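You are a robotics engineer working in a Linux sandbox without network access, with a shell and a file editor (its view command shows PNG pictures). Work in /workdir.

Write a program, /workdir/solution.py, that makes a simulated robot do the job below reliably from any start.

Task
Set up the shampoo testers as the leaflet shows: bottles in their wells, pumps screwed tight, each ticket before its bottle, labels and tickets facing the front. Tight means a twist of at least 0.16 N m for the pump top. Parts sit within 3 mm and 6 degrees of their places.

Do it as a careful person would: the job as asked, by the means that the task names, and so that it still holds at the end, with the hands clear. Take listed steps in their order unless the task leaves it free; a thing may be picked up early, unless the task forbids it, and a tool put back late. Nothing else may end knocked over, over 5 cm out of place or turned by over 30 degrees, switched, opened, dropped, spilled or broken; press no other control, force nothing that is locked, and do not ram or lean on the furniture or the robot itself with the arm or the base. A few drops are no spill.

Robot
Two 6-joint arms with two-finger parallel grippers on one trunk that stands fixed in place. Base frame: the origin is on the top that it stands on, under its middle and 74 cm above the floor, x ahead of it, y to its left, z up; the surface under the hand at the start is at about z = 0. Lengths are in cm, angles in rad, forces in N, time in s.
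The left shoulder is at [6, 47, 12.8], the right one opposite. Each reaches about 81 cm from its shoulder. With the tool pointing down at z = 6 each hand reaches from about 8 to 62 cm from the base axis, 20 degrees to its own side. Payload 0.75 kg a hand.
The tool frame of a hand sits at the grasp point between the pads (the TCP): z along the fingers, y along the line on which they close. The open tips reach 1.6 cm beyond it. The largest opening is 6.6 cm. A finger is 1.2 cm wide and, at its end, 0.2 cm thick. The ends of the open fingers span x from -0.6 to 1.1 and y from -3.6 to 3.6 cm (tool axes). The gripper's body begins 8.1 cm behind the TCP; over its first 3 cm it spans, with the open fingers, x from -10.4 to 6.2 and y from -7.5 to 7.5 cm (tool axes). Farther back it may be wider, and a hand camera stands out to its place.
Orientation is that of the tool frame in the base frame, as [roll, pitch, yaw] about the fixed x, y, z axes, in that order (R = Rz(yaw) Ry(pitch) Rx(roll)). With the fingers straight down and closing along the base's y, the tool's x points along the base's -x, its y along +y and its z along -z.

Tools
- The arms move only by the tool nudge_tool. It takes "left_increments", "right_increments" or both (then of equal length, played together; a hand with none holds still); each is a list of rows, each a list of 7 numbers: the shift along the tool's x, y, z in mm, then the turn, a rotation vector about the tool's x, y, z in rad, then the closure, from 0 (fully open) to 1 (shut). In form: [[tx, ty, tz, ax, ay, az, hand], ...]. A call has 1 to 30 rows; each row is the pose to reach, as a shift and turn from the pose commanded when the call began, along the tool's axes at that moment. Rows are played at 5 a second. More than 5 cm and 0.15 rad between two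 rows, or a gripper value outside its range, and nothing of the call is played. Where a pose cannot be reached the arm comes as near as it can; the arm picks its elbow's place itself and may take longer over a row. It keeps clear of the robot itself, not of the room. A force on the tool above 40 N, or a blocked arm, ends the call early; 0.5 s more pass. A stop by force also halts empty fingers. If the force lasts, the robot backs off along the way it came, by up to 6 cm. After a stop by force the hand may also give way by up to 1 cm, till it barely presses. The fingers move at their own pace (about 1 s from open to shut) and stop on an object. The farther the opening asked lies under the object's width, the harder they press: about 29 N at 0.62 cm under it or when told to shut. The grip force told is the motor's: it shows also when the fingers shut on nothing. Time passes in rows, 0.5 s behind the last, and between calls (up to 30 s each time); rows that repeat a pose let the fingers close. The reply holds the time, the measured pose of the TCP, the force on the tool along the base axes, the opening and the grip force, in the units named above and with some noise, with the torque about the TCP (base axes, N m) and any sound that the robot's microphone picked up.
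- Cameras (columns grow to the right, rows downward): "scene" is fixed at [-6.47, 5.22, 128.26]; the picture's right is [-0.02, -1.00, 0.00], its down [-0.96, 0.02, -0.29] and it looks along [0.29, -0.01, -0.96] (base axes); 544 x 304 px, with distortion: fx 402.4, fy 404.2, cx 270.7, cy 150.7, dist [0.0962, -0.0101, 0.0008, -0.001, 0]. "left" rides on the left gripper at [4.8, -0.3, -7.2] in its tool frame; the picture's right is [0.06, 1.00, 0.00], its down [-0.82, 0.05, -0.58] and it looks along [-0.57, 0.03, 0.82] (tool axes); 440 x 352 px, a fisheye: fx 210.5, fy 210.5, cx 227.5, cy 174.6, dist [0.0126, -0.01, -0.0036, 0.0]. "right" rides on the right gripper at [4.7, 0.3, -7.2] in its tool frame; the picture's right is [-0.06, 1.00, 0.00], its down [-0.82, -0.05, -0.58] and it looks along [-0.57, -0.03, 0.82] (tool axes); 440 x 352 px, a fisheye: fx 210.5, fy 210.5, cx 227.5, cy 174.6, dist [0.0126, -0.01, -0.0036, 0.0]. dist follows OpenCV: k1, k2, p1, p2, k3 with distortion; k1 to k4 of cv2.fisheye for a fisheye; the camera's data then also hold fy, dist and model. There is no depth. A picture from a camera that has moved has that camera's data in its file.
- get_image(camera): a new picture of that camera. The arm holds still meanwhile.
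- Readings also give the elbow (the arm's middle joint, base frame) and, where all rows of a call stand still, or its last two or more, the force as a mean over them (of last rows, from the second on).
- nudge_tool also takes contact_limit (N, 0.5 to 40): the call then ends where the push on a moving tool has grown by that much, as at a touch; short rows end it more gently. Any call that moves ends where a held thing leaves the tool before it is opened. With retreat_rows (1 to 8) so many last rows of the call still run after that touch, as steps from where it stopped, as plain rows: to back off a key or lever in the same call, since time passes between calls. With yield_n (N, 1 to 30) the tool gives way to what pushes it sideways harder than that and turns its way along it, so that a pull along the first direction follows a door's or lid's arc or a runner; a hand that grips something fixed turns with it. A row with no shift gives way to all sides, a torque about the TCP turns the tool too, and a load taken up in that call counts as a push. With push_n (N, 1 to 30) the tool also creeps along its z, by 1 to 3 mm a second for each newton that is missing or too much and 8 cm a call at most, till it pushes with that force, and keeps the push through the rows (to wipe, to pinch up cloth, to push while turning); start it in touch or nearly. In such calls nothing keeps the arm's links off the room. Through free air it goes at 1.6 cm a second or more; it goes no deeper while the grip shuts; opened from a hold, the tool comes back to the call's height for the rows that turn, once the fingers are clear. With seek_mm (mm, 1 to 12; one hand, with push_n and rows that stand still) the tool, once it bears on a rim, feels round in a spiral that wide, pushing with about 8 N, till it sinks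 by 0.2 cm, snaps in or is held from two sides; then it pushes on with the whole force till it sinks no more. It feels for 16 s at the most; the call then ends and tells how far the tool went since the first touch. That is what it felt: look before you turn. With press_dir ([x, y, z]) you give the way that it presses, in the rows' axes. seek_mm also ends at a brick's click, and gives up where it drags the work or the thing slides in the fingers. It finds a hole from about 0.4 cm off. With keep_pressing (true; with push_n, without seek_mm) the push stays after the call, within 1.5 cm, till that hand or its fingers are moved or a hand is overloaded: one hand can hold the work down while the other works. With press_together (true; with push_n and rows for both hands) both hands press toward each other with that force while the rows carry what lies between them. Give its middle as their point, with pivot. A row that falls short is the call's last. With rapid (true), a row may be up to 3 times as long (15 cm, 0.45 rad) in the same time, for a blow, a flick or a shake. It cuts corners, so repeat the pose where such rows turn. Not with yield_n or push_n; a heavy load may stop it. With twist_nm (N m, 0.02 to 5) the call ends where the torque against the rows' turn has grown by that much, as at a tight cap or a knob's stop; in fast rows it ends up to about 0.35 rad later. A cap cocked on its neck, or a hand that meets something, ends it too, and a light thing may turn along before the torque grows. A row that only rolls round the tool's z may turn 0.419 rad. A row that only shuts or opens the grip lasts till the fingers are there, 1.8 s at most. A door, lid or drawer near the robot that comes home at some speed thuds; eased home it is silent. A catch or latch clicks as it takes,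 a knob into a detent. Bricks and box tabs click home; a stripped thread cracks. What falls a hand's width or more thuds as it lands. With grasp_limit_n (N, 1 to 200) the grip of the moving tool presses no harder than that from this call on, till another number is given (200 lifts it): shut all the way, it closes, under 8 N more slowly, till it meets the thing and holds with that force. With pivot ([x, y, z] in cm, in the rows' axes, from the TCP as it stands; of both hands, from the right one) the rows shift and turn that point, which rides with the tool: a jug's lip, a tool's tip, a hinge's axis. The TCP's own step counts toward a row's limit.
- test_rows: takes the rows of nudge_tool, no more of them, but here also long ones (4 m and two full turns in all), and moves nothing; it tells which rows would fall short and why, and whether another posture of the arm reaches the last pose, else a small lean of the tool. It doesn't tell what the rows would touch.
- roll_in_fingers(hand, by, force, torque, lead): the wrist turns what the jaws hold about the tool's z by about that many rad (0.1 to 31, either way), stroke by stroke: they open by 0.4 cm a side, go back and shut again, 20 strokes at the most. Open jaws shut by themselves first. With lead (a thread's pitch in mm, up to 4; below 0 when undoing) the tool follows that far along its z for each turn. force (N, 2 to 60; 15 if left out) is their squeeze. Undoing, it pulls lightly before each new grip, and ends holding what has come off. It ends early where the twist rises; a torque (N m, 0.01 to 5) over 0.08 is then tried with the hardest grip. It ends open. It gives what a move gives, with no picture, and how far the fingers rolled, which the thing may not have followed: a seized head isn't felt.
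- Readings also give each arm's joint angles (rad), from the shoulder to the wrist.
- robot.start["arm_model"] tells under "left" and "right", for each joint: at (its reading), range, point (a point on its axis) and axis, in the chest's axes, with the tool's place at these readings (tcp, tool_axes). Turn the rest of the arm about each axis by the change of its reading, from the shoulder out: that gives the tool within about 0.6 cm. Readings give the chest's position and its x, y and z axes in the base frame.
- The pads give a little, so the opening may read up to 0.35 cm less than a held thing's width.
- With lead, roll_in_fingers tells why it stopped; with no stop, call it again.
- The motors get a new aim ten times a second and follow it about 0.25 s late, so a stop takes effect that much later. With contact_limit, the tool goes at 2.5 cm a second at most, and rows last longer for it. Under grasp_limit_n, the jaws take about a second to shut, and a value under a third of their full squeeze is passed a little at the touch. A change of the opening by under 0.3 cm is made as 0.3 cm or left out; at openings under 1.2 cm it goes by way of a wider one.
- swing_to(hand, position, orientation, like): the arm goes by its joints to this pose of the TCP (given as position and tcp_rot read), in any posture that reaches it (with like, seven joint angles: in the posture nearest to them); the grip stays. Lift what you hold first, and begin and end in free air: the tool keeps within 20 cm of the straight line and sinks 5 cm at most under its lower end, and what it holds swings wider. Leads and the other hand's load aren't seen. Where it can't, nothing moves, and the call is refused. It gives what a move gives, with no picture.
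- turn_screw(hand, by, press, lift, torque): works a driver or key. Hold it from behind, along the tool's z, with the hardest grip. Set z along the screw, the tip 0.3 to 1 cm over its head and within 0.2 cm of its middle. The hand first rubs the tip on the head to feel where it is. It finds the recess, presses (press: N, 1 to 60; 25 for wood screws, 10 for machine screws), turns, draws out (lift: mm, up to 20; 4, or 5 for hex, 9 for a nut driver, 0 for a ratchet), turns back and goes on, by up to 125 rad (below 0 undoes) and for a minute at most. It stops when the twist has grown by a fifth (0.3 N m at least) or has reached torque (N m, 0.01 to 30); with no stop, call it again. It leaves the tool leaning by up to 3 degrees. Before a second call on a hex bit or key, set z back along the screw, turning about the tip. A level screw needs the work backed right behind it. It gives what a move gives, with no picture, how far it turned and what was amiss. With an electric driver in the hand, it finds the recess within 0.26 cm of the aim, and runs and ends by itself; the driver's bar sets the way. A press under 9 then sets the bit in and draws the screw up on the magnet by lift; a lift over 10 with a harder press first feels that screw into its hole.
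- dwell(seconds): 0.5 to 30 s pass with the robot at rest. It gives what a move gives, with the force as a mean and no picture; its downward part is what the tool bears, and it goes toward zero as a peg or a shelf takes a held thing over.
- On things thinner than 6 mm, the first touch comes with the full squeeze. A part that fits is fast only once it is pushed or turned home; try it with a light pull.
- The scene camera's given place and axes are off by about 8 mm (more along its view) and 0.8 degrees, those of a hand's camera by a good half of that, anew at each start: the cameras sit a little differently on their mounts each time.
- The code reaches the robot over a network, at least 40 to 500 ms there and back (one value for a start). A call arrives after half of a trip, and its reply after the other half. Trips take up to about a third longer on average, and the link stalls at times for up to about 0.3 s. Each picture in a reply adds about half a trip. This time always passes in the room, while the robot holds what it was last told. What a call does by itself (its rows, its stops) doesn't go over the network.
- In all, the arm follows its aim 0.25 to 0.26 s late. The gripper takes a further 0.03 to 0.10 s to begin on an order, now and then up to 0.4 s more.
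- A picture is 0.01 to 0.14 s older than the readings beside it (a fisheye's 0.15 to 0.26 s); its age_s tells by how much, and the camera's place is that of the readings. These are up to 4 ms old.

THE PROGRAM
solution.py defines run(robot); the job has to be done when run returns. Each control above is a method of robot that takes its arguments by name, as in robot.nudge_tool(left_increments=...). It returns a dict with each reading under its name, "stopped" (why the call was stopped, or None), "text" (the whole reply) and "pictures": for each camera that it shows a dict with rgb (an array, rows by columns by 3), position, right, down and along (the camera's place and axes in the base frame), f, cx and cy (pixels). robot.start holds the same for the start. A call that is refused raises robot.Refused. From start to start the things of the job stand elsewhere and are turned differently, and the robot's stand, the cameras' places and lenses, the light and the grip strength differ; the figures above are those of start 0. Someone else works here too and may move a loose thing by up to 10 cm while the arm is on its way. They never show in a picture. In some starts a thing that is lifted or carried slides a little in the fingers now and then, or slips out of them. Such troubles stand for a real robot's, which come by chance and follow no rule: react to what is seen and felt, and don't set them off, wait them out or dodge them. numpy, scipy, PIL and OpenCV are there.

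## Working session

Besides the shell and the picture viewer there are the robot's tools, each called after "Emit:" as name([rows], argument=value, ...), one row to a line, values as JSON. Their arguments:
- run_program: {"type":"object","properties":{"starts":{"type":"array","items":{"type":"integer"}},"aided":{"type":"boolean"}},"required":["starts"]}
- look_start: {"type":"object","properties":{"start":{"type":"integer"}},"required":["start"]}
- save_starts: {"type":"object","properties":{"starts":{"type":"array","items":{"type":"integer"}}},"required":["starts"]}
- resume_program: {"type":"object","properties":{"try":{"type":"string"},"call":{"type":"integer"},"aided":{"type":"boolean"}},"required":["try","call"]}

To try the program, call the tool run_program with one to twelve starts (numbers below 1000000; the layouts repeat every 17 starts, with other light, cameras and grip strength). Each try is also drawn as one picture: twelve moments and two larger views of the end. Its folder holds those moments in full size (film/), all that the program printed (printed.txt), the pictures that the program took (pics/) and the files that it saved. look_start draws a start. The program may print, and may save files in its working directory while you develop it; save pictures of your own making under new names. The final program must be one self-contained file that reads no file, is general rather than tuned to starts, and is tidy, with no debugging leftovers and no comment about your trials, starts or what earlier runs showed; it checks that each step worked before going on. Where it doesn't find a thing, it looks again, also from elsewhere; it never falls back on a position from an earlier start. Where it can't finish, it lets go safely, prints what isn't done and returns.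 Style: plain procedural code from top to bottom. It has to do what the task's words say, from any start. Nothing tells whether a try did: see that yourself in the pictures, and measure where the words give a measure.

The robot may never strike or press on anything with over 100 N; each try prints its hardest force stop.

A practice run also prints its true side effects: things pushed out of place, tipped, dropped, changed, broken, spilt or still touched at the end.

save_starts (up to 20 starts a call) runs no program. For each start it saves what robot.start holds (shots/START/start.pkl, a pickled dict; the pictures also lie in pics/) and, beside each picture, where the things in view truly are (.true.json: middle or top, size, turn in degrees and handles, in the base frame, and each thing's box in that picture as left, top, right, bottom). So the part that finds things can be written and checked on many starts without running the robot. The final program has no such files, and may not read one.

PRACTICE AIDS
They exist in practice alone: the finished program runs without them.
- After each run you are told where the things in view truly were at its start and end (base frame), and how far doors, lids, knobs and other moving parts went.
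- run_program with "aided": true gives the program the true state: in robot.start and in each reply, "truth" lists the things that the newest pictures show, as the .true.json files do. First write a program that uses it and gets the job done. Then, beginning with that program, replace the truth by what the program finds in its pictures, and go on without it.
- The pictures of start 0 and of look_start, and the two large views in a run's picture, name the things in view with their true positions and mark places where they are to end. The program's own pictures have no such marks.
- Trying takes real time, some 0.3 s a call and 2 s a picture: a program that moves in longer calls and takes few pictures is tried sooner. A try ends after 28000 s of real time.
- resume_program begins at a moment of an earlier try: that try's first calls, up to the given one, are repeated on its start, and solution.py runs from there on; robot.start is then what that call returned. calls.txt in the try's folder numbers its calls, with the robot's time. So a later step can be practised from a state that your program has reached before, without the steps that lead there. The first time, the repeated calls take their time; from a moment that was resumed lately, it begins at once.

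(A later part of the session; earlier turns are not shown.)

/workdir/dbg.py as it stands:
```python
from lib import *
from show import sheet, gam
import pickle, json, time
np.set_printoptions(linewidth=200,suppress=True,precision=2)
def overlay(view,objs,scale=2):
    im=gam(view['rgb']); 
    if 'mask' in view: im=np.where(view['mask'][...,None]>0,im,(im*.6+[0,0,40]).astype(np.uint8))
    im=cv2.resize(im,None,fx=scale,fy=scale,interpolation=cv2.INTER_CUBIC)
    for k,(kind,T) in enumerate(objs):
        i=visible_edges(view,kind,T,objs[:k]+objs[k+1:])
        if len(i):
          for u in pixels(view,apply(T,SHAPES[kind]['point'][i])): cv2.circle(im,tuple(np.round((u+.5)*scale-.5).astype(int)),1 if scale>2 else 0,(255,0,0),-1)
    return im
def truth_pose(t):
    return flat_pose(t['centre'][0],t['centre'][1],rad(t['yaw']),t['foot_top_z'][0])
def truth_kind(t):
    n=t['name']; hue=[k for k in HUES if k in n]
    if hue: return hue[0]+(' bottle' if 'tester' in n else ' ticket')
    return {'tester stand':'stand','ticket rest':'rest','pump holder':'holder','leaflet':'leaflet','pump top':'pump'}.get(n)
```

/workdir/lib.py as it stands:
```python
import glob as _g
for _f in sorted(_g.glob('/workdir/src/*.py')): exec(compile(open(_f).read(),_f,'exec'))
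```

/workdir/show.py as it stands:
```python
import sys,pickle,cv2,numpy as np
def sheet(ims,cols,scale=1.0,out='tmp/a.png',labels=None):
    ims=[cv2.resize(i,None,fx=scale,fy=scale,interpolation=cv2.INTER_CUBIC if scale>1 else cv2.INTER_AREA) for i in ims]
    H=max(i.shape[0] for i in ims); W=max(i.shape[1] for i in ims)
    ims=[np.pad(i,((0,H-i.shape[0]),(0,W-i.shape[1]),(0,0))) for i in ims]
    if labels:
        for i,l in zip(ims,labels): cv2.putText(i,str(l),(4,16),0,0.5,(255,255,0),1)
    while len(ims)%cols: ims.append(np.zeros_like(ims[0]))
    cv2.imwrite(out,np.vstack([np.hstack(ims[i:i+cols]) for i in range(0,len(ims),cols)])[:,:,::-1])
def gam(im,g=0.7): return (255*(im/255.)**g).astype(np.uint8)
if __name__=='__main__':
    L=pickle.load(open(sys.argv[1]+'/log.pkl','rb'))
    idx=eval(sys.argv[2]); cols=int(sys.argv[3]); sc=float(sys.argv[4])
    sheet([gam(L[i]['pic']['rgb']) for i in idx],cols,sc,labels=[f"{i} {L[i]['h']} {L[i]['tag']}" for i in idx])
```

```bash
cd /workdir && cat src/l_handle.py src/m_screw.py src/z_run.py
```

```text
# ---------------------------------------------------------------- picking up and putting down

GRIP_FORCE = 20
INSIDE = {'bottle': 1.7, 'ticket': .9, 'pump': 1.2}
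GRIP_PLAY = spread(.15, (2, 4, 2))
SEAT_PLAY = {'bottle': spread((.12, .12, .05), (.7, .7, 2.5)), 'pump': spread((.1, .1, .3), (1.5, 1.5, 4)),
             'ticket': spread((.12, .05, .05), (2, .7, 1))}


def grasp_pose(name, plan):
    """The pose of the tool for the planned grasp. A pump's roll plays no part in it."""
    T = place(name)
    if 'pump' in name:
        T = T @ pose(rz(yaw_of(inv(T) @ plan['start'])))
    return T @ plan['grasp']['T']


def back_off(robot, side, distance=APPROACH):
    slide(robot, side, place(side) @ shift(z=-distance))


def let_go(robot, side, opening):
    """Opens the fingers and draws the hand back. What it held has to be looked for again."""
    name = load_of(side)
    relax(robot, side)
    set_opening(robot, side, opening)
    if name:
        lose(name)
    back_off(robot, side)


def is_held(plan):
    side, width = plan['side'], plan['grasp']['width']
    return not hands[side]['emptied'] and nodes[side + ' arm']['opening'] > max(width - .9, .06)


def close_in(robot, name, plan):
    """Brings the open fingers round the part by sight. Tells whether they got there."""
    side, planned = plan['side'], grasp_pose(name, plan)
    set_opening(robot, side, plan['grasp']['opening'])
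    if not travel(robot, side, planned @ shift(z=-APPROACH)):
        return False
    for back, tolerance, least in ((2.6, .3, .47), (0, .16, .33)):
        if not look(robot, side, [name], least)['found']:
            lose(name)
        distance, angle = apart(planned, grasp_pose(name, plan))
        if (not is_known(name) or distance > 1 or angle > .2
                or not reach(robot, side, grasp_pose(name, plan) @ shift(z=-back), tolerance)):
            slide(robot, side, planned @ shift(z=-APPROACH))
            return False
    return True


def pick_up(robot, name, plan):
    """Tells whether the part is now in the hand and lifted."""
    side, grasp = plan['side'], plan['grasp']
    if not close_in(robot, name, plan):
        return False
    opening = set_opening(robot, side, 0, grasp_limit_n=GRIP_FORCE)[side + '_opening']
    A = adjoint(inv(relative(name, side)))
    attach(name, side, A @ GRIP_PLAY @ A.T)
    if abs(opening - grasp['width']) < .5 and is_held(plan):
        slide(robot, side, shift(z=LIFT[family(name)]) @ place(side))
        if is_held(plan):
            look(robot, side, [name], .4)
            return True
    let_go(robot, side, grasp['opening'])
    return False


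def tool_over(name, plan, height):
    """The pose of the tool that holds the part this high over its next place.

    A pump keeps the planned roll of the hand, and on the top it levels itself."""
    T = shift(z=height) @ place(plan['support']) @ plan['to']
    if 'pump' in name:
        if not plan['support']:
            return T @ plan['grasp']['T']
        T = T @ pose(rz(yaw_of(plan['grasp']['T'] @ nodes[name]['T'])))
    return T @ inv(nodes[name]['T'])


def height_over(name, plan):
    return (place(name) - place(plan['support']) @ plan['to'])[2, 3]


def line_up(robot, name, plan, height):
    """Corrects the pose of the held part over its place. Tells whether it could do so by sight."""
    side, names = plan['side'], [name] + [plan['support']] * bool(plan['support'])
    unseen = {name} if 'pump' in name else set(names)
    for attempt in range(3):
        if is_held(plan) and (unseen or attempt < 2):
            loosen(name, spread(.05, 1))
            unseen -= set(look(robot, side, names, .4)['found'])
            reach(robot, side, tool_over(name, plan, height + 1.5 * bool(unseen)), .1)
    return is_held(plan) and not unseen


def lower(robot, name, plan, height):
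    """Lowers the held part, aiming a little deeper. Tells whether it has come down that far."""
    if is_held(plan):
        slide(robot, plan['side'], tool_over(name, plan, height - .4), .7)
    return is_held(plan) and height_over(name, plan) < height + .45


def feel_in(robot, side):
    """Lets the held part feel for its hole while pressing lightly downwards."""
    relax(robot, side)
    down = place(side)[:3, :3].T @ [0, 0, -1]
    send(robot, side, [hands[side]['command']] * 3, push_n=6, seek_mm=3, press_dir=down.tolist())
    get_in_step(robot, side)


def insert(robot, name, plan):
    """Brings the held part from above into its well, slot or bottle. Tells whether it is in."""
    side, kind = plan['side'], family(name)
    for attempt in range(3):
        if not line_up(robot, name, plan, ENTRY[kind] - .4):
            break
        if kind != 'pump' or lower(robot, name, plan, 3.4) and line_up(robot, name, plan, 3):
            if not lower(robot, name, plan, INSIDE[kind]) and attempt and is_held(plan):
                feel_in(robot, side)
            if is_held(plan) and height_over(name, plan) < INSIDE[kind] + .45:
                return True
        if is_held(plan):
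            slide(robot, side, tool_over(name, plan, ENTRY[kind]), 1)
    return False


def put_down(robot, name, plan):
    """Carries the held part to its next place and lets go. Tells whether that went through."""
    side, kind, support = plan['side'], family(name), plan['support']
    upright = kind == 'bottle' and place(name)[2, 2] > .9
    if not any(is_held(plan) and travel(robot, side, tool_over(name, plan, height), upright=upright)
               for height in ((ENTRY[kind] + 2, ENTRY[kind]) if support else (LIFT[kind],))):
        return False
    if not (insert(robot, name, plan) if support else
            kind == 'pump' or line_up(robot, name, plan, LIFT[kind] - .4)):
        return False
    lower(robot, name, plan, 0)
    relax(robot, side)
    set_opening(robot, side, plan['grasp']['opening'])
    T = plan['to']
    if kind == 'pump' and support:
        T = flat_pose(0, 0, yaw_of(relative(name, support)), T[2, 3] + .25)
        belief['screwed'][support] = 0
        belief['tight'].discard(support)
    add_node(name, T, SEAT_PLAY[kind], support, nodes[name]['kind'])
    back_off(robot, side)
    seen = look(robot, side, [name], .45)['found']
    if not seen and not look_closely(robot, name, []):
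        lose(name)
    elif nodes[name]['kind'] == 'pump axis' and not study(robot, name, []):
        lose(name)
    return True


def put_aside(robot, name, plan):
    """Puts the held part down wherever the arm can. Tells whether it did."""
    side, support = plan['side'], 'rest' if 'ticket' in name else None
    grasp, room = dict(plan['grasp'], T=inv(nodes[name]['T'])), obstacles(side)
    places = (X for X in resting_places(name, room) if ease_at(side, name, grasp, X, 3.6, room) > .3)
    return any(put_down(robot, name, dict(plan, grasp=grasp, support=support, to=inv(place(support)) @ X))
               for X in islice(places, 3))


def move(robot, name, plan):
    """One planned move. If the part cannot be put down as planned, it goes back or aside."""
    side, grasp = plan['side'], plan['grasp']
    back = dict(plan, support=nodes[name]['parent'], to=nodes[name]['T'])
    if not pick_up(robot, name, plan):
        belief['failed'].append((side, plan['start'] @ grasp['T']))
    elif not put_down(robot, name, plan):
        if is_held(plan):
            belief['failed'].append((side, place(plan['support']) @ plan['to'] @ grasp['T']))
        if is_held(plan) and (put_down(robot, name, back) or put_aside(robot, name, plan)):
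            recheck_fixtures(views_round(robot, place('stand')[:3, 3], 3, 33))
        else:
            let_go(robot, side, grasp['opening'])


def is_in_place(name, support, goal):
    if nodes[name]['parent'] != support:
        return False
    T = nodes[name]['T']
    if 'pump' in name:
        return norm(T[:2, 3]) < .9 and T[2, 3] < goal[2, 3] + 1.3 and T[2, 2] > .97
    distance, angle = apart(T, goal)
    return distance < .5 and angle < rad(8)


def put_in_place(robot, name, support, goals):
    """Brings a part to one of the goals, given in the frame of its support. Tells whether it did."""
    for _ in range(10):
        if not locate(robot, name):
            return False
        if is_in_place(name, support, goals[0]):
            return True
        on_other_bottle = 'pump' in name and nodes[name]['parent'] not in (None, support)
        plan = not on_other_bottle and plan_move(name, support, goals)
        if not plan:
            return False
        move(robot, name, plan)
    return is_known(name) and is_in_place(name, support, goals[0])


# ---------------------------------------------------------------- screwing the pumps on
# The fingers take the collar from above, with the nozzle between them. Turns count clockwise.

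SEATED, THREAD = 9.8, 4 * np.pi
COLLAR_GRIP, OVER_NOZZLE, SCREW_OPENING = 2.1, 3.8, 4.8
ROLL_RANGE, LONGEST_ROLL, BENT_ELBOW = 2.65, 3.3, .56
BINDING, TIGHT = .13, .22


def over_pump(side, pump, height, roll):
    """The tool on the pump's axis with this roll of the wrist; it leans if it has to."""
    point = place(pump)[:3, 3] + [0, 0, COLLAR_GRIP + height]
    axis = unit(np.cross([0, 0, 1], SHOULDER[side] - point))
    for lean in rad(np.arange(0, 18, .25)):
        q = joints_for(side, pose(turn(lean * axis) @ DOWN, point))
        if q[2] > BENT_ELBOW:
            break
    q[5] = MIRROR[side] * roll
    return forward(side, q) @ nodes[side]['T']


def roll_of(side):
    return MIRROR[side] * true_joints(side)[5]


def grip_roll(side, pump):
    """The roll that has the nozzle between the fingers and leaves the most room to turn."""
    x, y = (inv(over_pump(side, pump, 0, 0)) @ place(pump))[:2, 1]
    return max((np.arctan2(y, x) + ROLL_RANGE + .15) % np.pi - .15, 0) - ROLL_RANGE


def turn_pump(pump, angle):
    turn_node(pump, -angle, 'pump')
    bottle = nodes[pump]['parent']
    belief['screwed'][bottle] = belief['screwed'].get(bottle, 0) + angle


def see_nozzle(robot, side, pump):
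    """From straight above, the nozzle shows white on the dark stand. Tells whether it did."""
    poses = sorted(viewpoints(side, apply(place(pump), [0, 0, 3]), 18, 6),
                   key=lambda T: norm(inverse(side, T) - true_joints(side)))
    if not any(travel(robot, side, T) for T in poses[:4]):
        return False
    nodes[pump]['kind'] = 'pump axis'
    view = look(robot, side, [nodes[pump]['parent'], pump], .45)
    angles = rad(np.arange(-180, 180, 3))
    nozzle = apply(front_face(0), patch_of((-.25, .25), 3.1, (1.9, 2.6)))
    rays = np.array([apply(place(pump) @ pose(rz(-a)), nozzle) for a in angles])
    white = sample(view['image'].min(2), pixels(view, rays)).mean(1)
    best = angles[white.argmax()]
    elsewhere = white[abs(wrap(angles - best)) > .5].max()
    belief['nz'] = (white.max(), elsewhere, np.degrees(best))
    seen = len(view['found']) == 2 and white.max() > 1.3 * elsewhere
    turn_pump(pump, best * seen)
    return seen


def grip_collar(robot, side, pump):
    """Tells whether the fingers have come down round the pump and hold its collar."""
    roll = grip_roll(side, pump)
    if not travel(robot, side, over_pump(side, pump, OVER_NOZZLE, roll)):
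        return False
    look(robot, side, [nodes[pump]['parent'], pump], .45)
    if all(reach(robot, side, over_pump(side, pump, height, roll), tolerance)
           for height, tolerance in ((OVER_NOZZLE - .6, .4), (0, .18))):
        reply = set_opening(robot, side, 0, grasp_limit_n=200)
        if abs(reply[side + '_opening'] - 2 * COLLAR_RADIUS) < .35:
            return True
    leave_collar(robot, side, pump)
    return False


def leave_collar(robot, side, pump):
    relax(robot, side)
    set_opening(robot, side, SCREW_OPENING)
    loosen(pump, spread((.05, .05, .2), 1))
    loosen(nodes[pump]['parent'], spread((.1, .1, FIXED), (.5, .5, 3)))
    slide(robot, side, over_pump(side, pump, OVER_NOZZLE, roll_of(side)))


def roll_hand(robot, side, angle, speed, twist):
    """Turns the hand about its own axis, bearing down a little. Tells whether the twist rose."""
    T = forward(side, true_joints(side))
    path = [inverse(side, shift(z=-.1 * a) @ T @ pose(rz(a))) for a in np.linspace(0, angle, 12)]
    return bool(play(robot, side, path, speed, driven=0, twist_nm=twist)['stopped'])


def centre_pump(robot, side, pump):
    """A gripped pump that stands cocked on the neck is brought over its middle and down."""
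    bottle = nodes[pump]['parent']
    miss = apply(place(bottle), [0, 0, SEATED]) - place(pump)[:3, 3]
    if norm(miss[:2]) > .3 and miss[2] < -.3:
        slide(robot, side, shift(*miss[:2], .1) @ place(side), .5)
        slide(robot, side, shift(z=miss[2] - .3) @ place(side), .5)
        feel_in(robot, side)
        T = flat_pose(0, 0, yaw_of(nodes[pump]['T']), SEATED + .15)
        add_node(pump, T, SEAT_PLAY['pump'], bottle, 'pump')


def screw(robot, side, pump):
    """One stroke: briskly till the thread binds, then slowly. Tells whether it ended tight."""
    start = roll_of(side)
    tight = (roll_hand(robot, side, min(ROLL_RANGE - .2 - start, LONGEST_ROLL), 4.2, BINDING)
             and roll_hand(robot, side, np.clip(ROLL_RANGE - roll_of(side), 0, 1.2), 1.5, TIGHT)
             and belief['screwed'][nodes[pump]['parent']] + roll_of(side) - start > THREAD - 1.5)
    if tight:
        roll_hand(robot, side, min(ROLL_RANGE + .1 - roll_of(side), .25), .8, 1.5 * TIGHT)
    turn_pump(pump, roll_of(side) - start)
    return tight


def square_up(robot, side, pump):
    """Screwing turns the bottle in its well; it is turned back by the pump, which takes no force."""
    bottle = nodes[pump]['parent']
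    for _ in range(3):
        loosen(bottle, spread((.05, .05, FIXED), (.5, .5, 3)))
        look(robot, side, [bottle], .45)
        askew = yaw_of(nodes[bottle]['T'])
        if abs(askew) < rad(1.2):
            break
        roll_hand(robot, side, np.clip(askew, -.12, .12), .8, BINDING)
        turn_node(bottle, -np.clip(askew, -.12, .12), bottle)


def tighten(robot, pump):
    """Screws a seated pump tight and leaves its bottle square. Tells whether both are so."""
    side = min(MIRROR, key=lambda s: norm(SHOULDER[s] - place(pump)[:3, 3]))
    bottle, misses = nodes[pump]['parent'], 0
    set_opening(robot, side, SCREW_OPENING)
    for _ in range(14):
        if not see_nozzle(robot, side, pump):
            misses += 1
            if misses == 3:
                break
        elif bottle in belief['tight'] and abs(yaw_of(nodes[bottle]['T'])) < rad(3):
            return True
        elif grip_collar(robot, side, pump):
            centre_pump(robot, side, pump)
            if bottle in belief['tight'] or screw(robot, side, pump):
                belief['tight'].add(bottle)
                square_up(robot, side, pump)
            leave_collar(robot, side, pump)
    lose(pump)
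    return False


# ---------------------------------------------------------------- the job

def free_pumps(robot, columns):
    """While the wells are empty, pumps that lie awkwardly are laid in the open."""
    for pump, x in zip(PUMPS, columns.values()):
        for _ in range(3):
            goals = turned(shift(x, WELL_Y, WELL_FLOOR + SEATED), 15)
            plan = locate(robot, pump) and plan_move(pump, 'stand', goals)
            if not plan or plan['final']:
                break
            move(robot, pump, plan)


def fit_pump(robot, bottle):
    """Puts a pump on the bottle, unless it has one. Returns that pump, or None."""
    def rank(pump):
        parent = nodes.get(pump, {}).get('parent')
        return (parent != bottle) + (parent not in (None, bottle))

    for pump in sorted(PUMPS, key=rank):
        if put_in_place(robot, pump, bottle, turned(shift(z=SEATED), 15)):
            return pump
    return None


def do_steps(robot, columns):
    """Works through the leaflet's steps. Returns the first that could not be done, or None."""
    for hue, x in columns.items():
        if not put_in_place(robot, hue + ' bottle', 'stand', [shift(x, WELL_Y, WELL_FLOOR)]):
            return f'putting the {hue} bottle into its well'
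    for hue in columns:
        pump = fit_pump(robot, hue + ' bottle')
        if not pump:
            return f'putting a pump on the {hue} bottle'
        if not tighten(robot, pump):
            return f'screwing the pump of the {hue} bottle tight'
    for hue, x in columns.items():
        if not put_in_place(robot, hue + ' ticket', 'stand', [shift(x, SLOT_Y, SLOT_FLOOR)]):
            return f'putting the {hue} ticket into its slot'
    return None


def inspect(robot):
    """Looks at the bottles and tickets once more; one that does not show counts as lost."""
    for name in filter(is_known, COLOURED):
        views = []
        loosen(name, spread(.05, 1))
        if not any(look_closely(robot, name, views) for _ in range(3)):
            lose(name)


def set_up_testers(robot):
    """Does the job, checks it and mends what is amiss. Returns what is left undone, or None."""
    for side in MIRROR:
        get_in_step(robot, side)
        park(robot, side)
    order = explore(robot)
    if not order:
        return 'finding the stand and reading the leaflet'
    columns = {hue: (k - 1) * WELL_PITCH for k, hue in enumerate(order)}
    free_pumps(robot, columns)
    undone = do_steps(robot, columns)
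    for _ in range(2):
        inspect(robot)
        undone = do_steps(robot, columns)
        if not undone:
            break
    return undone


def run(robot):
    begin_belief(robot.start)
    begin_hands(robot.start)
    belief['clutter'] = unseen_room(12)
    undone = set_up_testers(robot)
    for side in MIRROR:
        park(robot, side)
    print(f'Not done: {undone}, and all later steps.' if undone else 'The testers are set up.')
```

```bash
cd /workdir && cat harness.py && cat p1.py && cat rl.sh
```

```text
"""dev only: tracing, view log, checkpoints round the clean sources"""
import lib, pickle, time, functools, traceback
from lib import *
from dbg import truth_kind
np.set_printoptions(linewidth=200,suppress=True,precision=2)
LOG=[]; SETTLES=[]; S=dict(depth=0,robot=None)
class Counter:
    def __init__(s,robot,n=0): s.r=robot; s.n=n; s.start=robot.start; s.Refused=robot.Refused; s.truth={}; S['robot']=s
    def __getattr__(s,k):
        f=getattr(s.r,k)
        def g(**kw):
            out=f(**kw); s.n+=1
            if out.get('truth'): s.truth=out['truth']
            if out.get('stopped') and 'torque grew' not in out['stopped']: say('STOP',k,out['stopped'])
            for l in out['text'].split('\n'):
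                if 'sound' in l or 'heard' in l or 'seek' in l or 'felt' in l: say('TEXT',l)
            return out
        return g
def say(*a): print(f"{S['robot'].n:4d} {belief.get('reply',{}).get('clock',0):5.0f} "+' '*S['depth'],*a,flush=True)
def brief(x):
    if isinstance(x,str): return x
    if isinstance(x,(bool,np.bool_)) or x is None: return str(x)
    if isinstance(x,(float,np.floating,int)): return f'{x:.2f}'
    if isinstance(x,tuple) and all(isinstance(y,str) for y in x): return str(x)
    if isinstance(x,dict) and 'grasp' in x:
        G=x['grasp']['T']; return f"<{x['side']} tilt{np.degrees(np.arccos(-G[2,2])):.0f} w{x['grasp']['width']:.1f} c{x['cost']:.1f} {'final' if x['final'] else x['to'][:2,3]}>"
    return ''
def trace(name,before=True,args=True):
    f=getattr(lib,name)
    @functools.wraps(f)
    def g(*a,**k):
        text=name+' '+' '.join(filter(None,map(brief,a if args else a[:2])))
        if before: say(text); S['depth']+=1
        t=time.process_time()
        try: r=f(*a,**k)
        finally:
            if before: S['depth']-=1
        t=time.process_time()-t
        if not before or r is False or r is None and name=='plan_move': say(text if not before else name,'->',brief(r),f'({t:.0f}s)' if t>3 and not before else '')
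        return r
    setattr(lib,name,g)
def true_rel(name,to='stand'):
    T={}
    for t in S['robot'].truth or []:
        k=truth_kind(t)
        if k and k!='pump': R=rz(rad(t['yaw'])); T[k]=(pose(R,t['centre']),t['tilt'],t['foot_top_z'])
    if name in T and to in T:
        X=inv(T[to][0])@T[name][0]; return f"true[{X[0,3]:.2f} {X[1,3]:.2f} foot{T[name][2][0]} yaw{np.degrees(yaw_of(X)):.0f} tilt{T[name][1]}]"
    return ''
_track=lib.track
def track_(view,name,*a,**k):
    before=relative(name,nodes[name]['parent']); fit=_track(view,name,*a,**k); d=pose_step(inv(before)@relative(name,nodes[name]['parent']))
    view.setdefault('log',[]).append(f"{name[:8]}:{fit['quality']*100:.0f}/{fit['amount']:.0f}"+('' if fit['good'] else '!')+(f"~{norm(d[:3]):.1f},{np.degrees(norm(d[3:])):.0f}" if norm(d[:3])>.15 or norm(d[3:])>.04 else ''))
    return fit
lib.track=track_
_look=lib.look
def look_(robot,side,names,*a,**k):
    v=_look(robot,side,names,*a,**k); LOG.append(dict(h=side,pic={k:v[k] for k in('rgb','f','fy','cx','cy','dist','model')},pose=v['pose'],tag=str(robot.n),objs=surroundings(),mask=v['mask']))
    n=names[0] if names else None; extra=''
    if n and is_known(n) and nodes[n]['parent'] not in (None,'rest'):
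        to=nodes[n]['parent'] if 'pump' in n and 'bottle' in nodes[n]['parent'] else 'stand'; X=relative(n,to)
        if norm(X[:2,3])<16: extra=f"est[{X[0,3]:.2f} {X[1,3]:.2f} {X[2,3]:.2f} yaw{np.degrees(yaw_of(X)):.0f} tilt{np.degrees(np.arccos(min(X[2,2],1))):.0f}] "+true_rel(n)
    say(f'look#{len(LOG)-1}',*v.get('log',[]),extra); return v
lib.look=look_
_settle=lib.settle
def settle_(robot,side,T,*a,**k):
    n=robot.n; e=_settle(robot,side,T,*a,**k); SETTLES.append((e,robot.n-n,true_joints(side)[2]))
    if e>.25: say(f'settle {e:.2f}',pose_step(inv(T)@place(side))[:3])
    return e
lib.settle=settle_
def st(side,tag=''):
    r=belief['reply']; say(tag,'p',place(side)[:3,3],'F',np.array(r[side+'_force']),'M',np.array(r[side+'_wrist_torque']),'open',r[side+'_opening'],'g',r[side+'_gripper_force'])
def checkpoint(tag,**extra):
    pickle.dump((S['robot'].n,nodes,belief,hands,extra),open(f'cp_{tag}.pkl','wb')); say('checkpoint',tag)
def restore(robot,path):
    n,a,b,c,extra=pickle.load(open(path,'rb')); nodes.clear(); nodes.update(a); belief.clear(); belief.update(b); hands.clear(); hands.update(c); [h.setdefault('emptied',False) for h in hands.values()]; [belief.setdefault(k,v) for k,v in dict(failed=[],screwed={},tight=set()).items()]; robot.n=n; return extra
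MOVES=[]
_send=lib.send
def send_(robot,side,commands,**o):
    import inspect as insp
    e=dict(n=robot.n,side=side,before=nodes[side+' arm']['read'].copy(),last=inverse(side,hands[side]['command']),cmd=[inverse(side,T) for T in commands],way=hands[side]['way'].copy(),bias=hands[side]['bias'].copy(),o=o,who=[f.function for f in insp.stack()[1:5]],load=load_of(side))
    r=_send(robot,side,commands,**o); e.update(after=inverse(side,reading(r,side)),stopped=r['stopped'],F=r[side+'_force'],sag=sag(side,true_joints(side))); MOVES.append(e); return r
lib.send=send_
def save(): A=np.array(SETTLES+[(0,0,0)]); print('settles',len(A),'err pct',np.percentile(A[:,0],[50,75,90,100]),'calls',A[:,1].mean().round(1),{s:(hands[s]['friction']*1000).round() for s in hands}); pickle.dump(LOG,open('log.pkl','wb')); pickle.dump(MOVES,open('moves.pkl','wb'))
for n in ('explore','pick_up','put_down','put_in_place','study','let_go','feel_in','tighten','put_aside','inspect','free_pumps'):
    if hasattr(lib,n): trace(n)
for n in ('plan_move','lose','find','read_leaflet','recheck_fixtures'): trace(n,False)
_ff=lib.find_fallen
def ff_(views,name,area):
    t=time.process_time(); _ff(views,name,area); say('find_fallen',name,is_known(name),f"{belief['ff']:.2f}",*([place(name)[:3,3],place(name)[:3,2]] if is_known(name) else []),f'({time.process_time()-t:.0f}s)')
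lib.find_fallen=ff_
for n in ('insert','locate'): pass
_lower=lib.lower
def lower_(robot,name,plan,h):
    r=_lower(robot,name,plan,h); say(f'lower {h} ->',r,f'{height_over(name,plan):.2f}','Fz',belief['reply'][plan['side']+'_force'][2]); return r
lib.lower=lower_
_roll=lib.roll_hand
def roll_(robot,side,angle,speed,twist):
    q=roll_of(side); r=_roll(robot,side,angle,speed,twist); R=belief['reply']; say(f"roll {angle:.2f}@{twist:.2f} did {roll_of(side)-q:.2f} {r} z{place(side)[2,3]:.2f} Mz{R[side+'_wrist_torque'][2]} open{R[side+'_opening']} g{R[side+'_gripper_force']}"); return r
lib.roll_hand=roll_
_sn=lib.see_nozzle
def sn_(robot,side,pump):
    r=_sn(robot,side,pump); T=nodes[pump]['T']; say('see_nozzle',r,np.array(belief.get('nz')),T[:3,3],f'yaw{np.degrees(yaw_of(T)):.0f} sum{belief["screwed"].get(nodes[pump]["parent"],0):.1f}',true_pump(pump)); return r
lib.see_nozzle=sn_
def true_pump(name):
    p=place(name)[:3,3]; c=[t for t in S['robot'].truth or [] if truth_kind(t)=='pump' and norm(np.array(t['centre'][:2])-p[:2])<2.5]
    s=[t for t in S['robot'].truth or [] if truth_kind(t)=='stand']
    return f"true[yaw{(c[0]['yaw']-s[0]['yaw']+180)%360-180:.0f} top{c[0]['foot_top_z'][1]} tilt{c[0]['tilt']}]" if c and s else ''
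_go=lib.go_to
def go_(robot,side,T,**k):
    r=_go(robot,side,T,**k)
    e=apart(place(side),T)[0]
    if r and e>.6: say(f'go_to off {e:.2f}',pose_step(inv(T)@place(side))[:3])
    if not r: say('go_to failed',side,T[:3,3],'q',joints_for(side,T))
    return r
lib.go_to=go_

def verdict(robot):
    robot.get_image(camera='scene'); T={}; pumps=[]
    for t in robot.truth or []:
        k=truth_kind(t)
        if k=='pump': pumps.append(t)
        elif k: T[k]=t
    if 'stand' not in T: return
    B=inv(flat_pose(*T['stand']['centre'][:2],rad(T['stand']['yaw']))); ok=True; out=[]
    for k,h in enumerate(('fig','olive','almond')):
        for part,goal in ((' bottle',[(k-1)*9.5,1.75,6.1]),(' ticket',[(k-1)*9.5,-4.65,4.2])):
            t=T.get(h+part)
            if not t: ok=False; out.append(h+part+' unseen'); continue
            d=norm(apply(B,t['centre'])-goal); y=(t['yaw']-T['stand']['yaw']+180)%360-180
            good=d<.33 and abs(y)<5.5 and t['tilt']<5.5; ok&=good; out.append(f"{h[0]}{part[1]} {d:.1f}/{y:.0f}/{t['tilt']}"+'!'*(not good))
        top=[p['foot_top_z'][1] for p in pumps if norm(apply(B,p['centre'])[:2]-[(k-1)*9.5,1.75])<1.3]
        good=bool(top) and 13.2<top[0]<13.46; ok&=good; out.append(f"{h[0]}p {top[0] if top else None}"+'!'*(not good))
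    print('VERDICT','OK' if ok else 'FAIL',f"{belief['reply']['clock']:.0f}s {robot.n} calls",' '.join(out))
def main(robot,f,n=0):
    robot=Counter(robot,n)
    try: f(robot)
    except Exception: traceback.print_exc(file=__import__('sys').stdout)
    try: verdict(robot)
    finally: save(); print('\n'*1500)

def auto_checkpoint(name):
    f=getattr(lib,name)
    def g(robot,*a,**k):
        pickle.dump((robot.n,nodes,belief,hands,{}),open(f'cp_{robot.n}.pkl','wb')); return f(robot,*a,**k)
    setattr(lib,name,g)
for n in ('put_in_place','tighten','move'): auto_checkpoint(n)
def resume(path):
    def f(robot):
        restore(robot,path); say('resumed',lib.do_steps(robot,dict(fig=-9.5,olive=0,almond=9.5)))
        for side in MIRROR: park(robot,side)
    return f
"""offline planner test on the found beliefs"""
import lib,sys
from dbg import *
def restore(st):
    a,b,V,tr=pickle.load(open(f'tmp/found{st}.pkl','rb')); nodes.clear(); nodes.update(a); belief.clear(); belief.update(b,failed=[])
    for s in MIRROR: nodes[s+' arm']['offsets']*=0
    for n in things():
        if 'pump' in n and nodes[n]['kind']!='pump': turn_node(n,pump_roll(place(n))+np.pi/2-rad(107),'pump')
        elif 'bottle' in n or 'ticket' in n: nodes[n]['kind']=n
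    return V,tr
def brief(x):
    if x is None: return 'NONE'
    G=x['grasp']['T']; return f"{x['side'][0]}{np.degrees(np.arccos(-G[2,2])):.0f}w{x['grasp']['width']:.1f}c{x['cost']:.1f}"+('' if x['final'] else '>')
def follow(name,support,goals,early=False):
    out=[]
    for _ in range(4):
        plan=plan_move(name,support,goals)
        if early and plan and plan['final']: break
        out.append(brief(plan))
        if not plan: break
        add_node(name,plan['to'],spread(.1,1),plan['support'],nodes[name]['kind'])
        if plan['final']: break
    return ''.join(out) or '-'
if __name__=='__main__':
  for st in eval(sys.argv[1]):
    restore(st); t=time.time(); out=[]
    for k,p in enumerate(PUMPS): out.append(follow(p,'stand',turned(shift((k-1)*9.5,WELL_Y,WELL_FLOOR+SEATED),15),True))
    out.append('B')
    for k,h in enumerate(HUES): out.append(follow(h+' bottle','stand',[shift((k-1)*9.5,WELL_Y,WELL_FLOOR)]))
    out.append('P')
    for h,p in zip(HUES,PUMPS): out.append(follow(p,h+' bottle',turned(shift(z=SEATED),15)))
    out.append('T')
    for k,h in enumerate(HUES): out.append(follow(h+' ticket','stand',[shift((k-1)*9.5,SLOT_Y,SLOT_FLOOR)]))
    print(st-17,' '.join(out),round(time.time()-t),flush=True)
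#!/bin/bash
# rl.sh RUN from to [all]
if [ -n "$4" ]; then F='settles'; else F='look#'; fi
grep -v '^$' runs/$1/printed.txt | awk -v a=$2 -v b=$3 '$1>=a && $1<=b' | grep -v "$F" | sed -E 's/^ *([0-9]+) +[0-9]+ /\1/' | cut -c1-${W:-160}
```

```bash
cd /workdir && cp -r src tmp/src_ctx8a && ls runs/039_start43 | head -20 && cat showlog.py multi.py dbg.py && grep -v '^$' runs/039_start43/printed.txt | tail -75 | cut -c1-170
```

```text
calls.txt
cp_123.pkl
cp_156.pkl
cp_191.pkl
cp_222.pkl
cp_245.pkl
cp_289.pkl
cp_388.pkl
cp_425.pkl
cp_527.pkl
cp_570.pkl
cp_654.pkl
cp_683.pkl
cp_713.pkl
cp_757.pkl
cp_761.pkl
cp_765.pkl
cp_769.pkl
cp_795.pkl
cp_97.pkl
from dbg import *
import sys
L=pickle.load(open(sys.argv[1]+'/log.pkl','rb')); idx=eval(sys.argv[2]); cols=int(sys.argv[3]); sc=float(sys.argv[4])
crop=eval(sys.argv[5]) if len(sys.argv)>5 else None
ims=[]
for i in idx:
    e=L[i]; v=dict(e['pic'],pose=e['pose'],mask=np.ones_like(e['mask'])); im=overlay(v,e['objs'] if len(sys.argv)<7 else [],sc)
    if crop: im=im[int(crop[1]*sc):int(crop[3]*sc),int(crop[0]*sc):int(crop[2]*sc)].copy()
    ims.append(im)
sheet(ims,cols,1,labels=[f"{i} {L[i]['h']} {L[i]['tag']}" for i in idx])
"""multi.py cols scale crop RUN:idx,idx ..."""
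from dbg import *
import sys
cols=int(sys.argv[1]); sc=float(sys.argv[2]); crop=eval(sys.argv[3]); ims=[]; labels=[]
for a in sys.argv[4:]:
    run,idx=a.split(':'); L=pickle.load(open('runs/'+run+'/log.pkl','rb'))
    for i in eval('['+idx+']'):
        e=L[i]; v=dict(e['pic'],pose=e['pose'],mask=np.ones_like(e['mask'])); im=overlay(v,e['objs'],sc)
        if crop: im=im[int(crop[1]*sc):int(crop[3]*sc),int(crop[0]*sc):int(crop[2]*sc)].copy()
        ims.append(im); labels.append(f"{run[-3:]} {i}")
sheet(ims,cols,1,labels=labels)
from lib import *
from show import sheet, gam
import pickle, json, time
np.set_printoptions(linewidth=200,suppress=True,precision=2)
def overlay(view,objs,scale=2):
    im=gam(view['rgb']); 
    if 'mask' in view: im=np.where(view['mask'][...,None]>0,im,(im*.6+[0,0,40]).astype(np.uint8))
    im=cv2.resize(im,None,fx=scale,fy=scale,interpolation=cv2.INTER_CUBIC)
    for k,(kind,T) in enumerate(objs):
        i=visible_edges(view,kind,T,objs[:k]+objs[k+1:])
        if len(i):
          for u in pixels(view,apply(T,SHAPES[kind]['point'][i])): cv2.circle(im,tuple(np.round((u+.5)*scale-.5).astype(int)),1 if scale>2 else 0,(255,0,0),-1)
    return im
def truth_pose(t):
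    return flat_pose(t['centre'][0],t['centre'][1],rad(t['yaw']),t['foot_top_z'][0])
def truth_kind(t):
    n=t['name']; hue=[k for k in HUES if k in n]
    if hue: return hue[0]+(' bottle' if 'tester' in n else ' ticket')
    return {'tester stand':'stand','ticket rest':'rest','pump holder':'holder','leaflet':'leaflet','pump top':'pump'}.get(n)
 683  1629    look#117 stand:77/170 fig tick:97/36 est[-9.54 -4.66 1.60 yaw-0 tilt0] true[-9.51 -4.59 foot1.6 yaw1 tilt0]
 683  1629  put_in_place olive ticket stand
 683  1629   plan_move olive ticket stand -> <left tilt0 w0.3 c0.2 final> 
 683  1629   pick_up olive ticket <left tilt0 w0.3 c0.2 final>
 687  1637    look#118 stand:74/126 olive ti:88/34 
 690  1642    look#119 stand:40/98! olive ti:92/41 
 695  1651    look#120 stand:43/112! olive ti:93/35~0.5,6 est[5.36 -14.11 3.32 yaw30 tilt6] true[5.80 -13.59 foot3.3 yaw31 tilt0]
 695  1651   put_down olive ticket <left tilt0 w0.3 c0.2 final>
 698  1656    look#121 olive ti:95/39~0.6,4 stand:84/126 est[-0.64 -4.76 6.06 yaw0 tilt4] true[0.15 -4.52 foot5.7 yaw1 tilt6]
 702  1663    look#122 olive ti:87/39 stand:87/112 est[0.05 -4.76 3.67 yaw-0 tilt0] true[0.66 -4.55 foot3.2 yaw1 tilt9]
 707  1673    lower 0.9 -> True 0.89 Fz 14.5
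 708  1675    lower 0 -> False 0.54 Fz 25.6
 713  1682    look#123 stand:71/156 olive ti:84/34 est[-0.03 -4.65 1.60 yaw1 tilt0] true[0.36 -4.59 foot1.6 yaw0 tilt21]
 713  1682  put_in_place almond ticket stand
 713  1682   plan_move almond ticket stand -> <left tilt0 w0.3 c0.4 final> 
 713  1682   pick_up almond ticket <left tilt0 w0.3 c0.4 final>
 717  1689    look#124 almond t:96/51 
 720  1694    look#125 almond t:87/62 
 725  1703    look#126 stand:68/45 almond t:74/31~0.4,4 
 725  1703   put_down almond ticket <left tilt0 w0.3 c0.4 final>
 728  1709    look#127 almond t:92/33 stand:69/127 est[9.41 -4.62 6.15 yaw-0 tilt0] true[9.62 -4.46 foot6.0 yaw0 tilt3]
 731  1714    look#128 almond t:93/33 stand:69/119 est[9.53 -4.67 3.69 yaw-0 tilt0] true[9.73 -4.55 foot3.5 yaw0 tilt4]
 733  1720    lower 0.9 -> True 1.23 Fz 11.9
 734  1722    lower 0 -> False 0.51 Fz 18.6
 739  1730    look#129 stand:63/153! almond t:91/33 est[9.49 -4.65 1.60 yaw0 tilt1] true[9.40 -4.39 foot1.6 yaw1 tilt19]
 739  1730  inspect 
 742  1735   look#130 stand:81/125 fig bott:88/33 est[-9.49 1.80 1.23 yaw-1 tilt0] true[-9.50 1.86 foot0.8 yaw0 tilt0]
 745  1740   look#131 stand:88/130 olive bo:95/47 est[-0.08 1.68 1.24 yaw0 tilt0] true[-0.02 1.81 foot0.8 yaw1 tilt0]
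 748  1746   look#132 stand:78/148 almond b:90/46 est[9.39 1.66 1.18 yaw-0 tilt0] true[9.34 1.85 foot0.8 yaw0 tilt0]
 751  1751   look#133 stand:82/142 fig tick:91/53 est[-9.55 -4.65 1.59 yaw-0 tilt0] true[-9.51 -4.59 foot1.6 yaw0 tilt0]
 754  1756   look#134 stand:85/158 olive ti:77/56~0.2,9 est[0.04 -4.48 1.65 yaw7 tilt6] true[0.35 -4.49 foot1.6 yaw0 tilt21]
 757  1761   look#135 stand:77/140 almond t:78/55~0.2,8 est[9.48 -4.49 1.62 yaw6 tilt7] true[9.40 -4.39 foot1.6 yaw1 tilt19]
 757  1761  put_in_place fig bottle stand
 757  1761  put_in_place olive bottle stand
 757  1761  put_in_place almond bottle stand
 757  1761  put_in_place pump 1 fig bottle
 757  1761  tighten pump 1
 761  1769   look#136 stand:78/163 fig bott:85/38 pump 1:90/20 est[-9.49 1.80 1.22 yaw-0 tilt0] true[-9.50 1.86 foot0.8 yaw0 tilt0]
 761  1769   see_nozzle True [ 1.37  0.66 -3.  ] [-0.03  0.03  8.92] yaw100 sum18.6 true[yaw98 top13.4 tilt0]
 761  1769  put_in_place pump 2 olive bottle
 761  1769  tighten pump 2
 765  1776   look#137 stand:81/179 olive bo:87/38 pump 2:81/19 est[-0.07 1.70 1.23 yaw0 tilt0] true[-0.02 1.81 foot0.8 yaw1 tilt0]
 765  1776   see_nozzle True [1.43 0.57 3.  ] [-0.    0.03  8.88] yaw-55 sum12.6 true[yaw-53 top13.4 tilt0]
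 765  1776  put_in_place pump 3 almond bottle
 765  1776  tighten pump 3
 769  1782   look#138 stand:83/163 almond b:93/38 pump 3:72/24 est[9.39 1.66 1.18 yaw0 tilt0] true[9.34 1.85 foot0.8 yaw0 tilt0]
 769  1782   see_nozzle True [1.36 0.44 0.  ] [0.02 0.03 9.01] yaw-160 sum14.3 true[yaw-159 top13.4 tilt0]
 769  1782  put_in_place fig ticket stand
 769  1782  put_in_place olive ticket stand
 769  1782   plan_move olive ticket stand -> <left tilt0 w0.3 c1.3 final> 
 769  1782   pick_up olive ticket <left tilt0 w0.3 c1.3 final>
 773  1791    look#139 stand:62/161! olive ti:87/33~0.1,9 est[0.09 -4.56 1.70 yaw-1 tilt6] true[0.35 -4.49 foot1.6 yaw0 tilt21]
 776  1797    look#140 stand:74/152 olive ti:90/41 est[0.20 -4.61 1.73 yaw-0 tilt7] true[0.35 -4.49 foot1.6 yaw0 tilt21]
 781  1806    look#141 stand:77/125 olive ti:71/28~0.3,3 est[0.35 -4.45 4.58 yaw0 tilt10] true[0.23 -4.30 foot4.4 yaw1 tilt21]
 781  1806   put_down olive ticket <left tilt0 w0.3 c1.3 final>
 784  1811    look#142 olive ti:87/32~0.5,4 stand:77/129 est[-0.43 -4.66 6.25 yaw1 tilt4] true[0.46 -4.58 foot6.3 yaw0 tilt11]
 787  1816    look#143 olive ti:89/33~0.3,2 stand:81/122 est[-0.22 -4.65 3.94 yaw1 tilt2] true[0.67 -4.65 foot3.6 yaw-1 tilt15]
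 789  1821    lower 0.9 -> True 0.76 Fz 10.1
 790  1824    lower 0 -> True 0.33 Fz 20.3
 795  1831    look#144 stand:64/181! olive ti:93/34 est[-0.12 -4.65 1.59 yaw-0 tilt0] true[0.66 -4.55 foot1.6 yaw-1 tilt23]
 795  1831  put_in_place almond ticket stand
 795  1831   plan_move almond ticket stand -> <left tilt12 w0.3 c1.2 final> 
 795  1831   pick_up almond ticket <left tilt12 w0.3 c1.2 final>
 800  1845    look#145 stand:72/185 almond t:85/35~0.3,9 est[9.49 -4.59 1.88 yaw-1 tilt8] true[9.42 -4.49 foot1.6 yaw1 tilt19]
 803  1851    look#146 stand:73/193 almond t:93/64~0.3,4 est[9.76 -4.62 2.08 yaw-0 tilt12] true[9.42 -4.49 foot1.6 yaw1 tilt19]
 808  1860    look#147 stand:73/93 almond t:94/44 est[9.80 -4.61 5.00 yaw-0 tilt13] true[9.32 -4.50 foot4.4 yaw0 tilt19]
 808  1860   put_down almond ticket <left tilt12 w0.3 c1.2 final>
 811  1865    look#148 almond t:98/45 stand:84/109 est[9.62 -4.71 6.24 yaw-0 tilt1] true[9.73 -4.55 foot6.2 yaw0 tilt6]
 815  1871    look#149 almond t:95/45 stand:77/109 est[9.52 -4.74 3.65 yaw0 tilt1] true[9.63 -4.56 foot3.6 yaw1 tilt5]
 817  1877    lower 0.9 -> True 1.16 Fz 9.6
 818  1879    lower 0 -> True 0.06 Fz 8.9
 823  1886    look#150 stand:72/181 almond t:98/32~0.2,7 est[9.46 -4.67 1.43 yaw-0 tilt7] true[9.71 -4.45 foot1.6 yaw1 tilt20]
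The testers are set up.
VERDICT FAIL 1891s 825 calls fb 0.1/0/0 ft 0.1/0/0 fp 13.4 ob 0.2/1/0 ot 1.1/-1/23! op 13.4 ab 0.1/0/0 at 0.9/1/20! ap 13.4
settles 89 err pct [0.1  0.15 0.18 0.35] calls 0.7 {'left': array([6., 9., 7., 3., 2., 4.]), 'right': array([ 6., 10.,  7.,  3.,  3.,  5.])}
```

```bash
cd /workdir && python showlog.py runs/039_start43 "[119,120,121,122,123,128]" 3 1.6 "(60,30,400,330)" && ls tmp/a.png
```

```text
tmp/a.png
```

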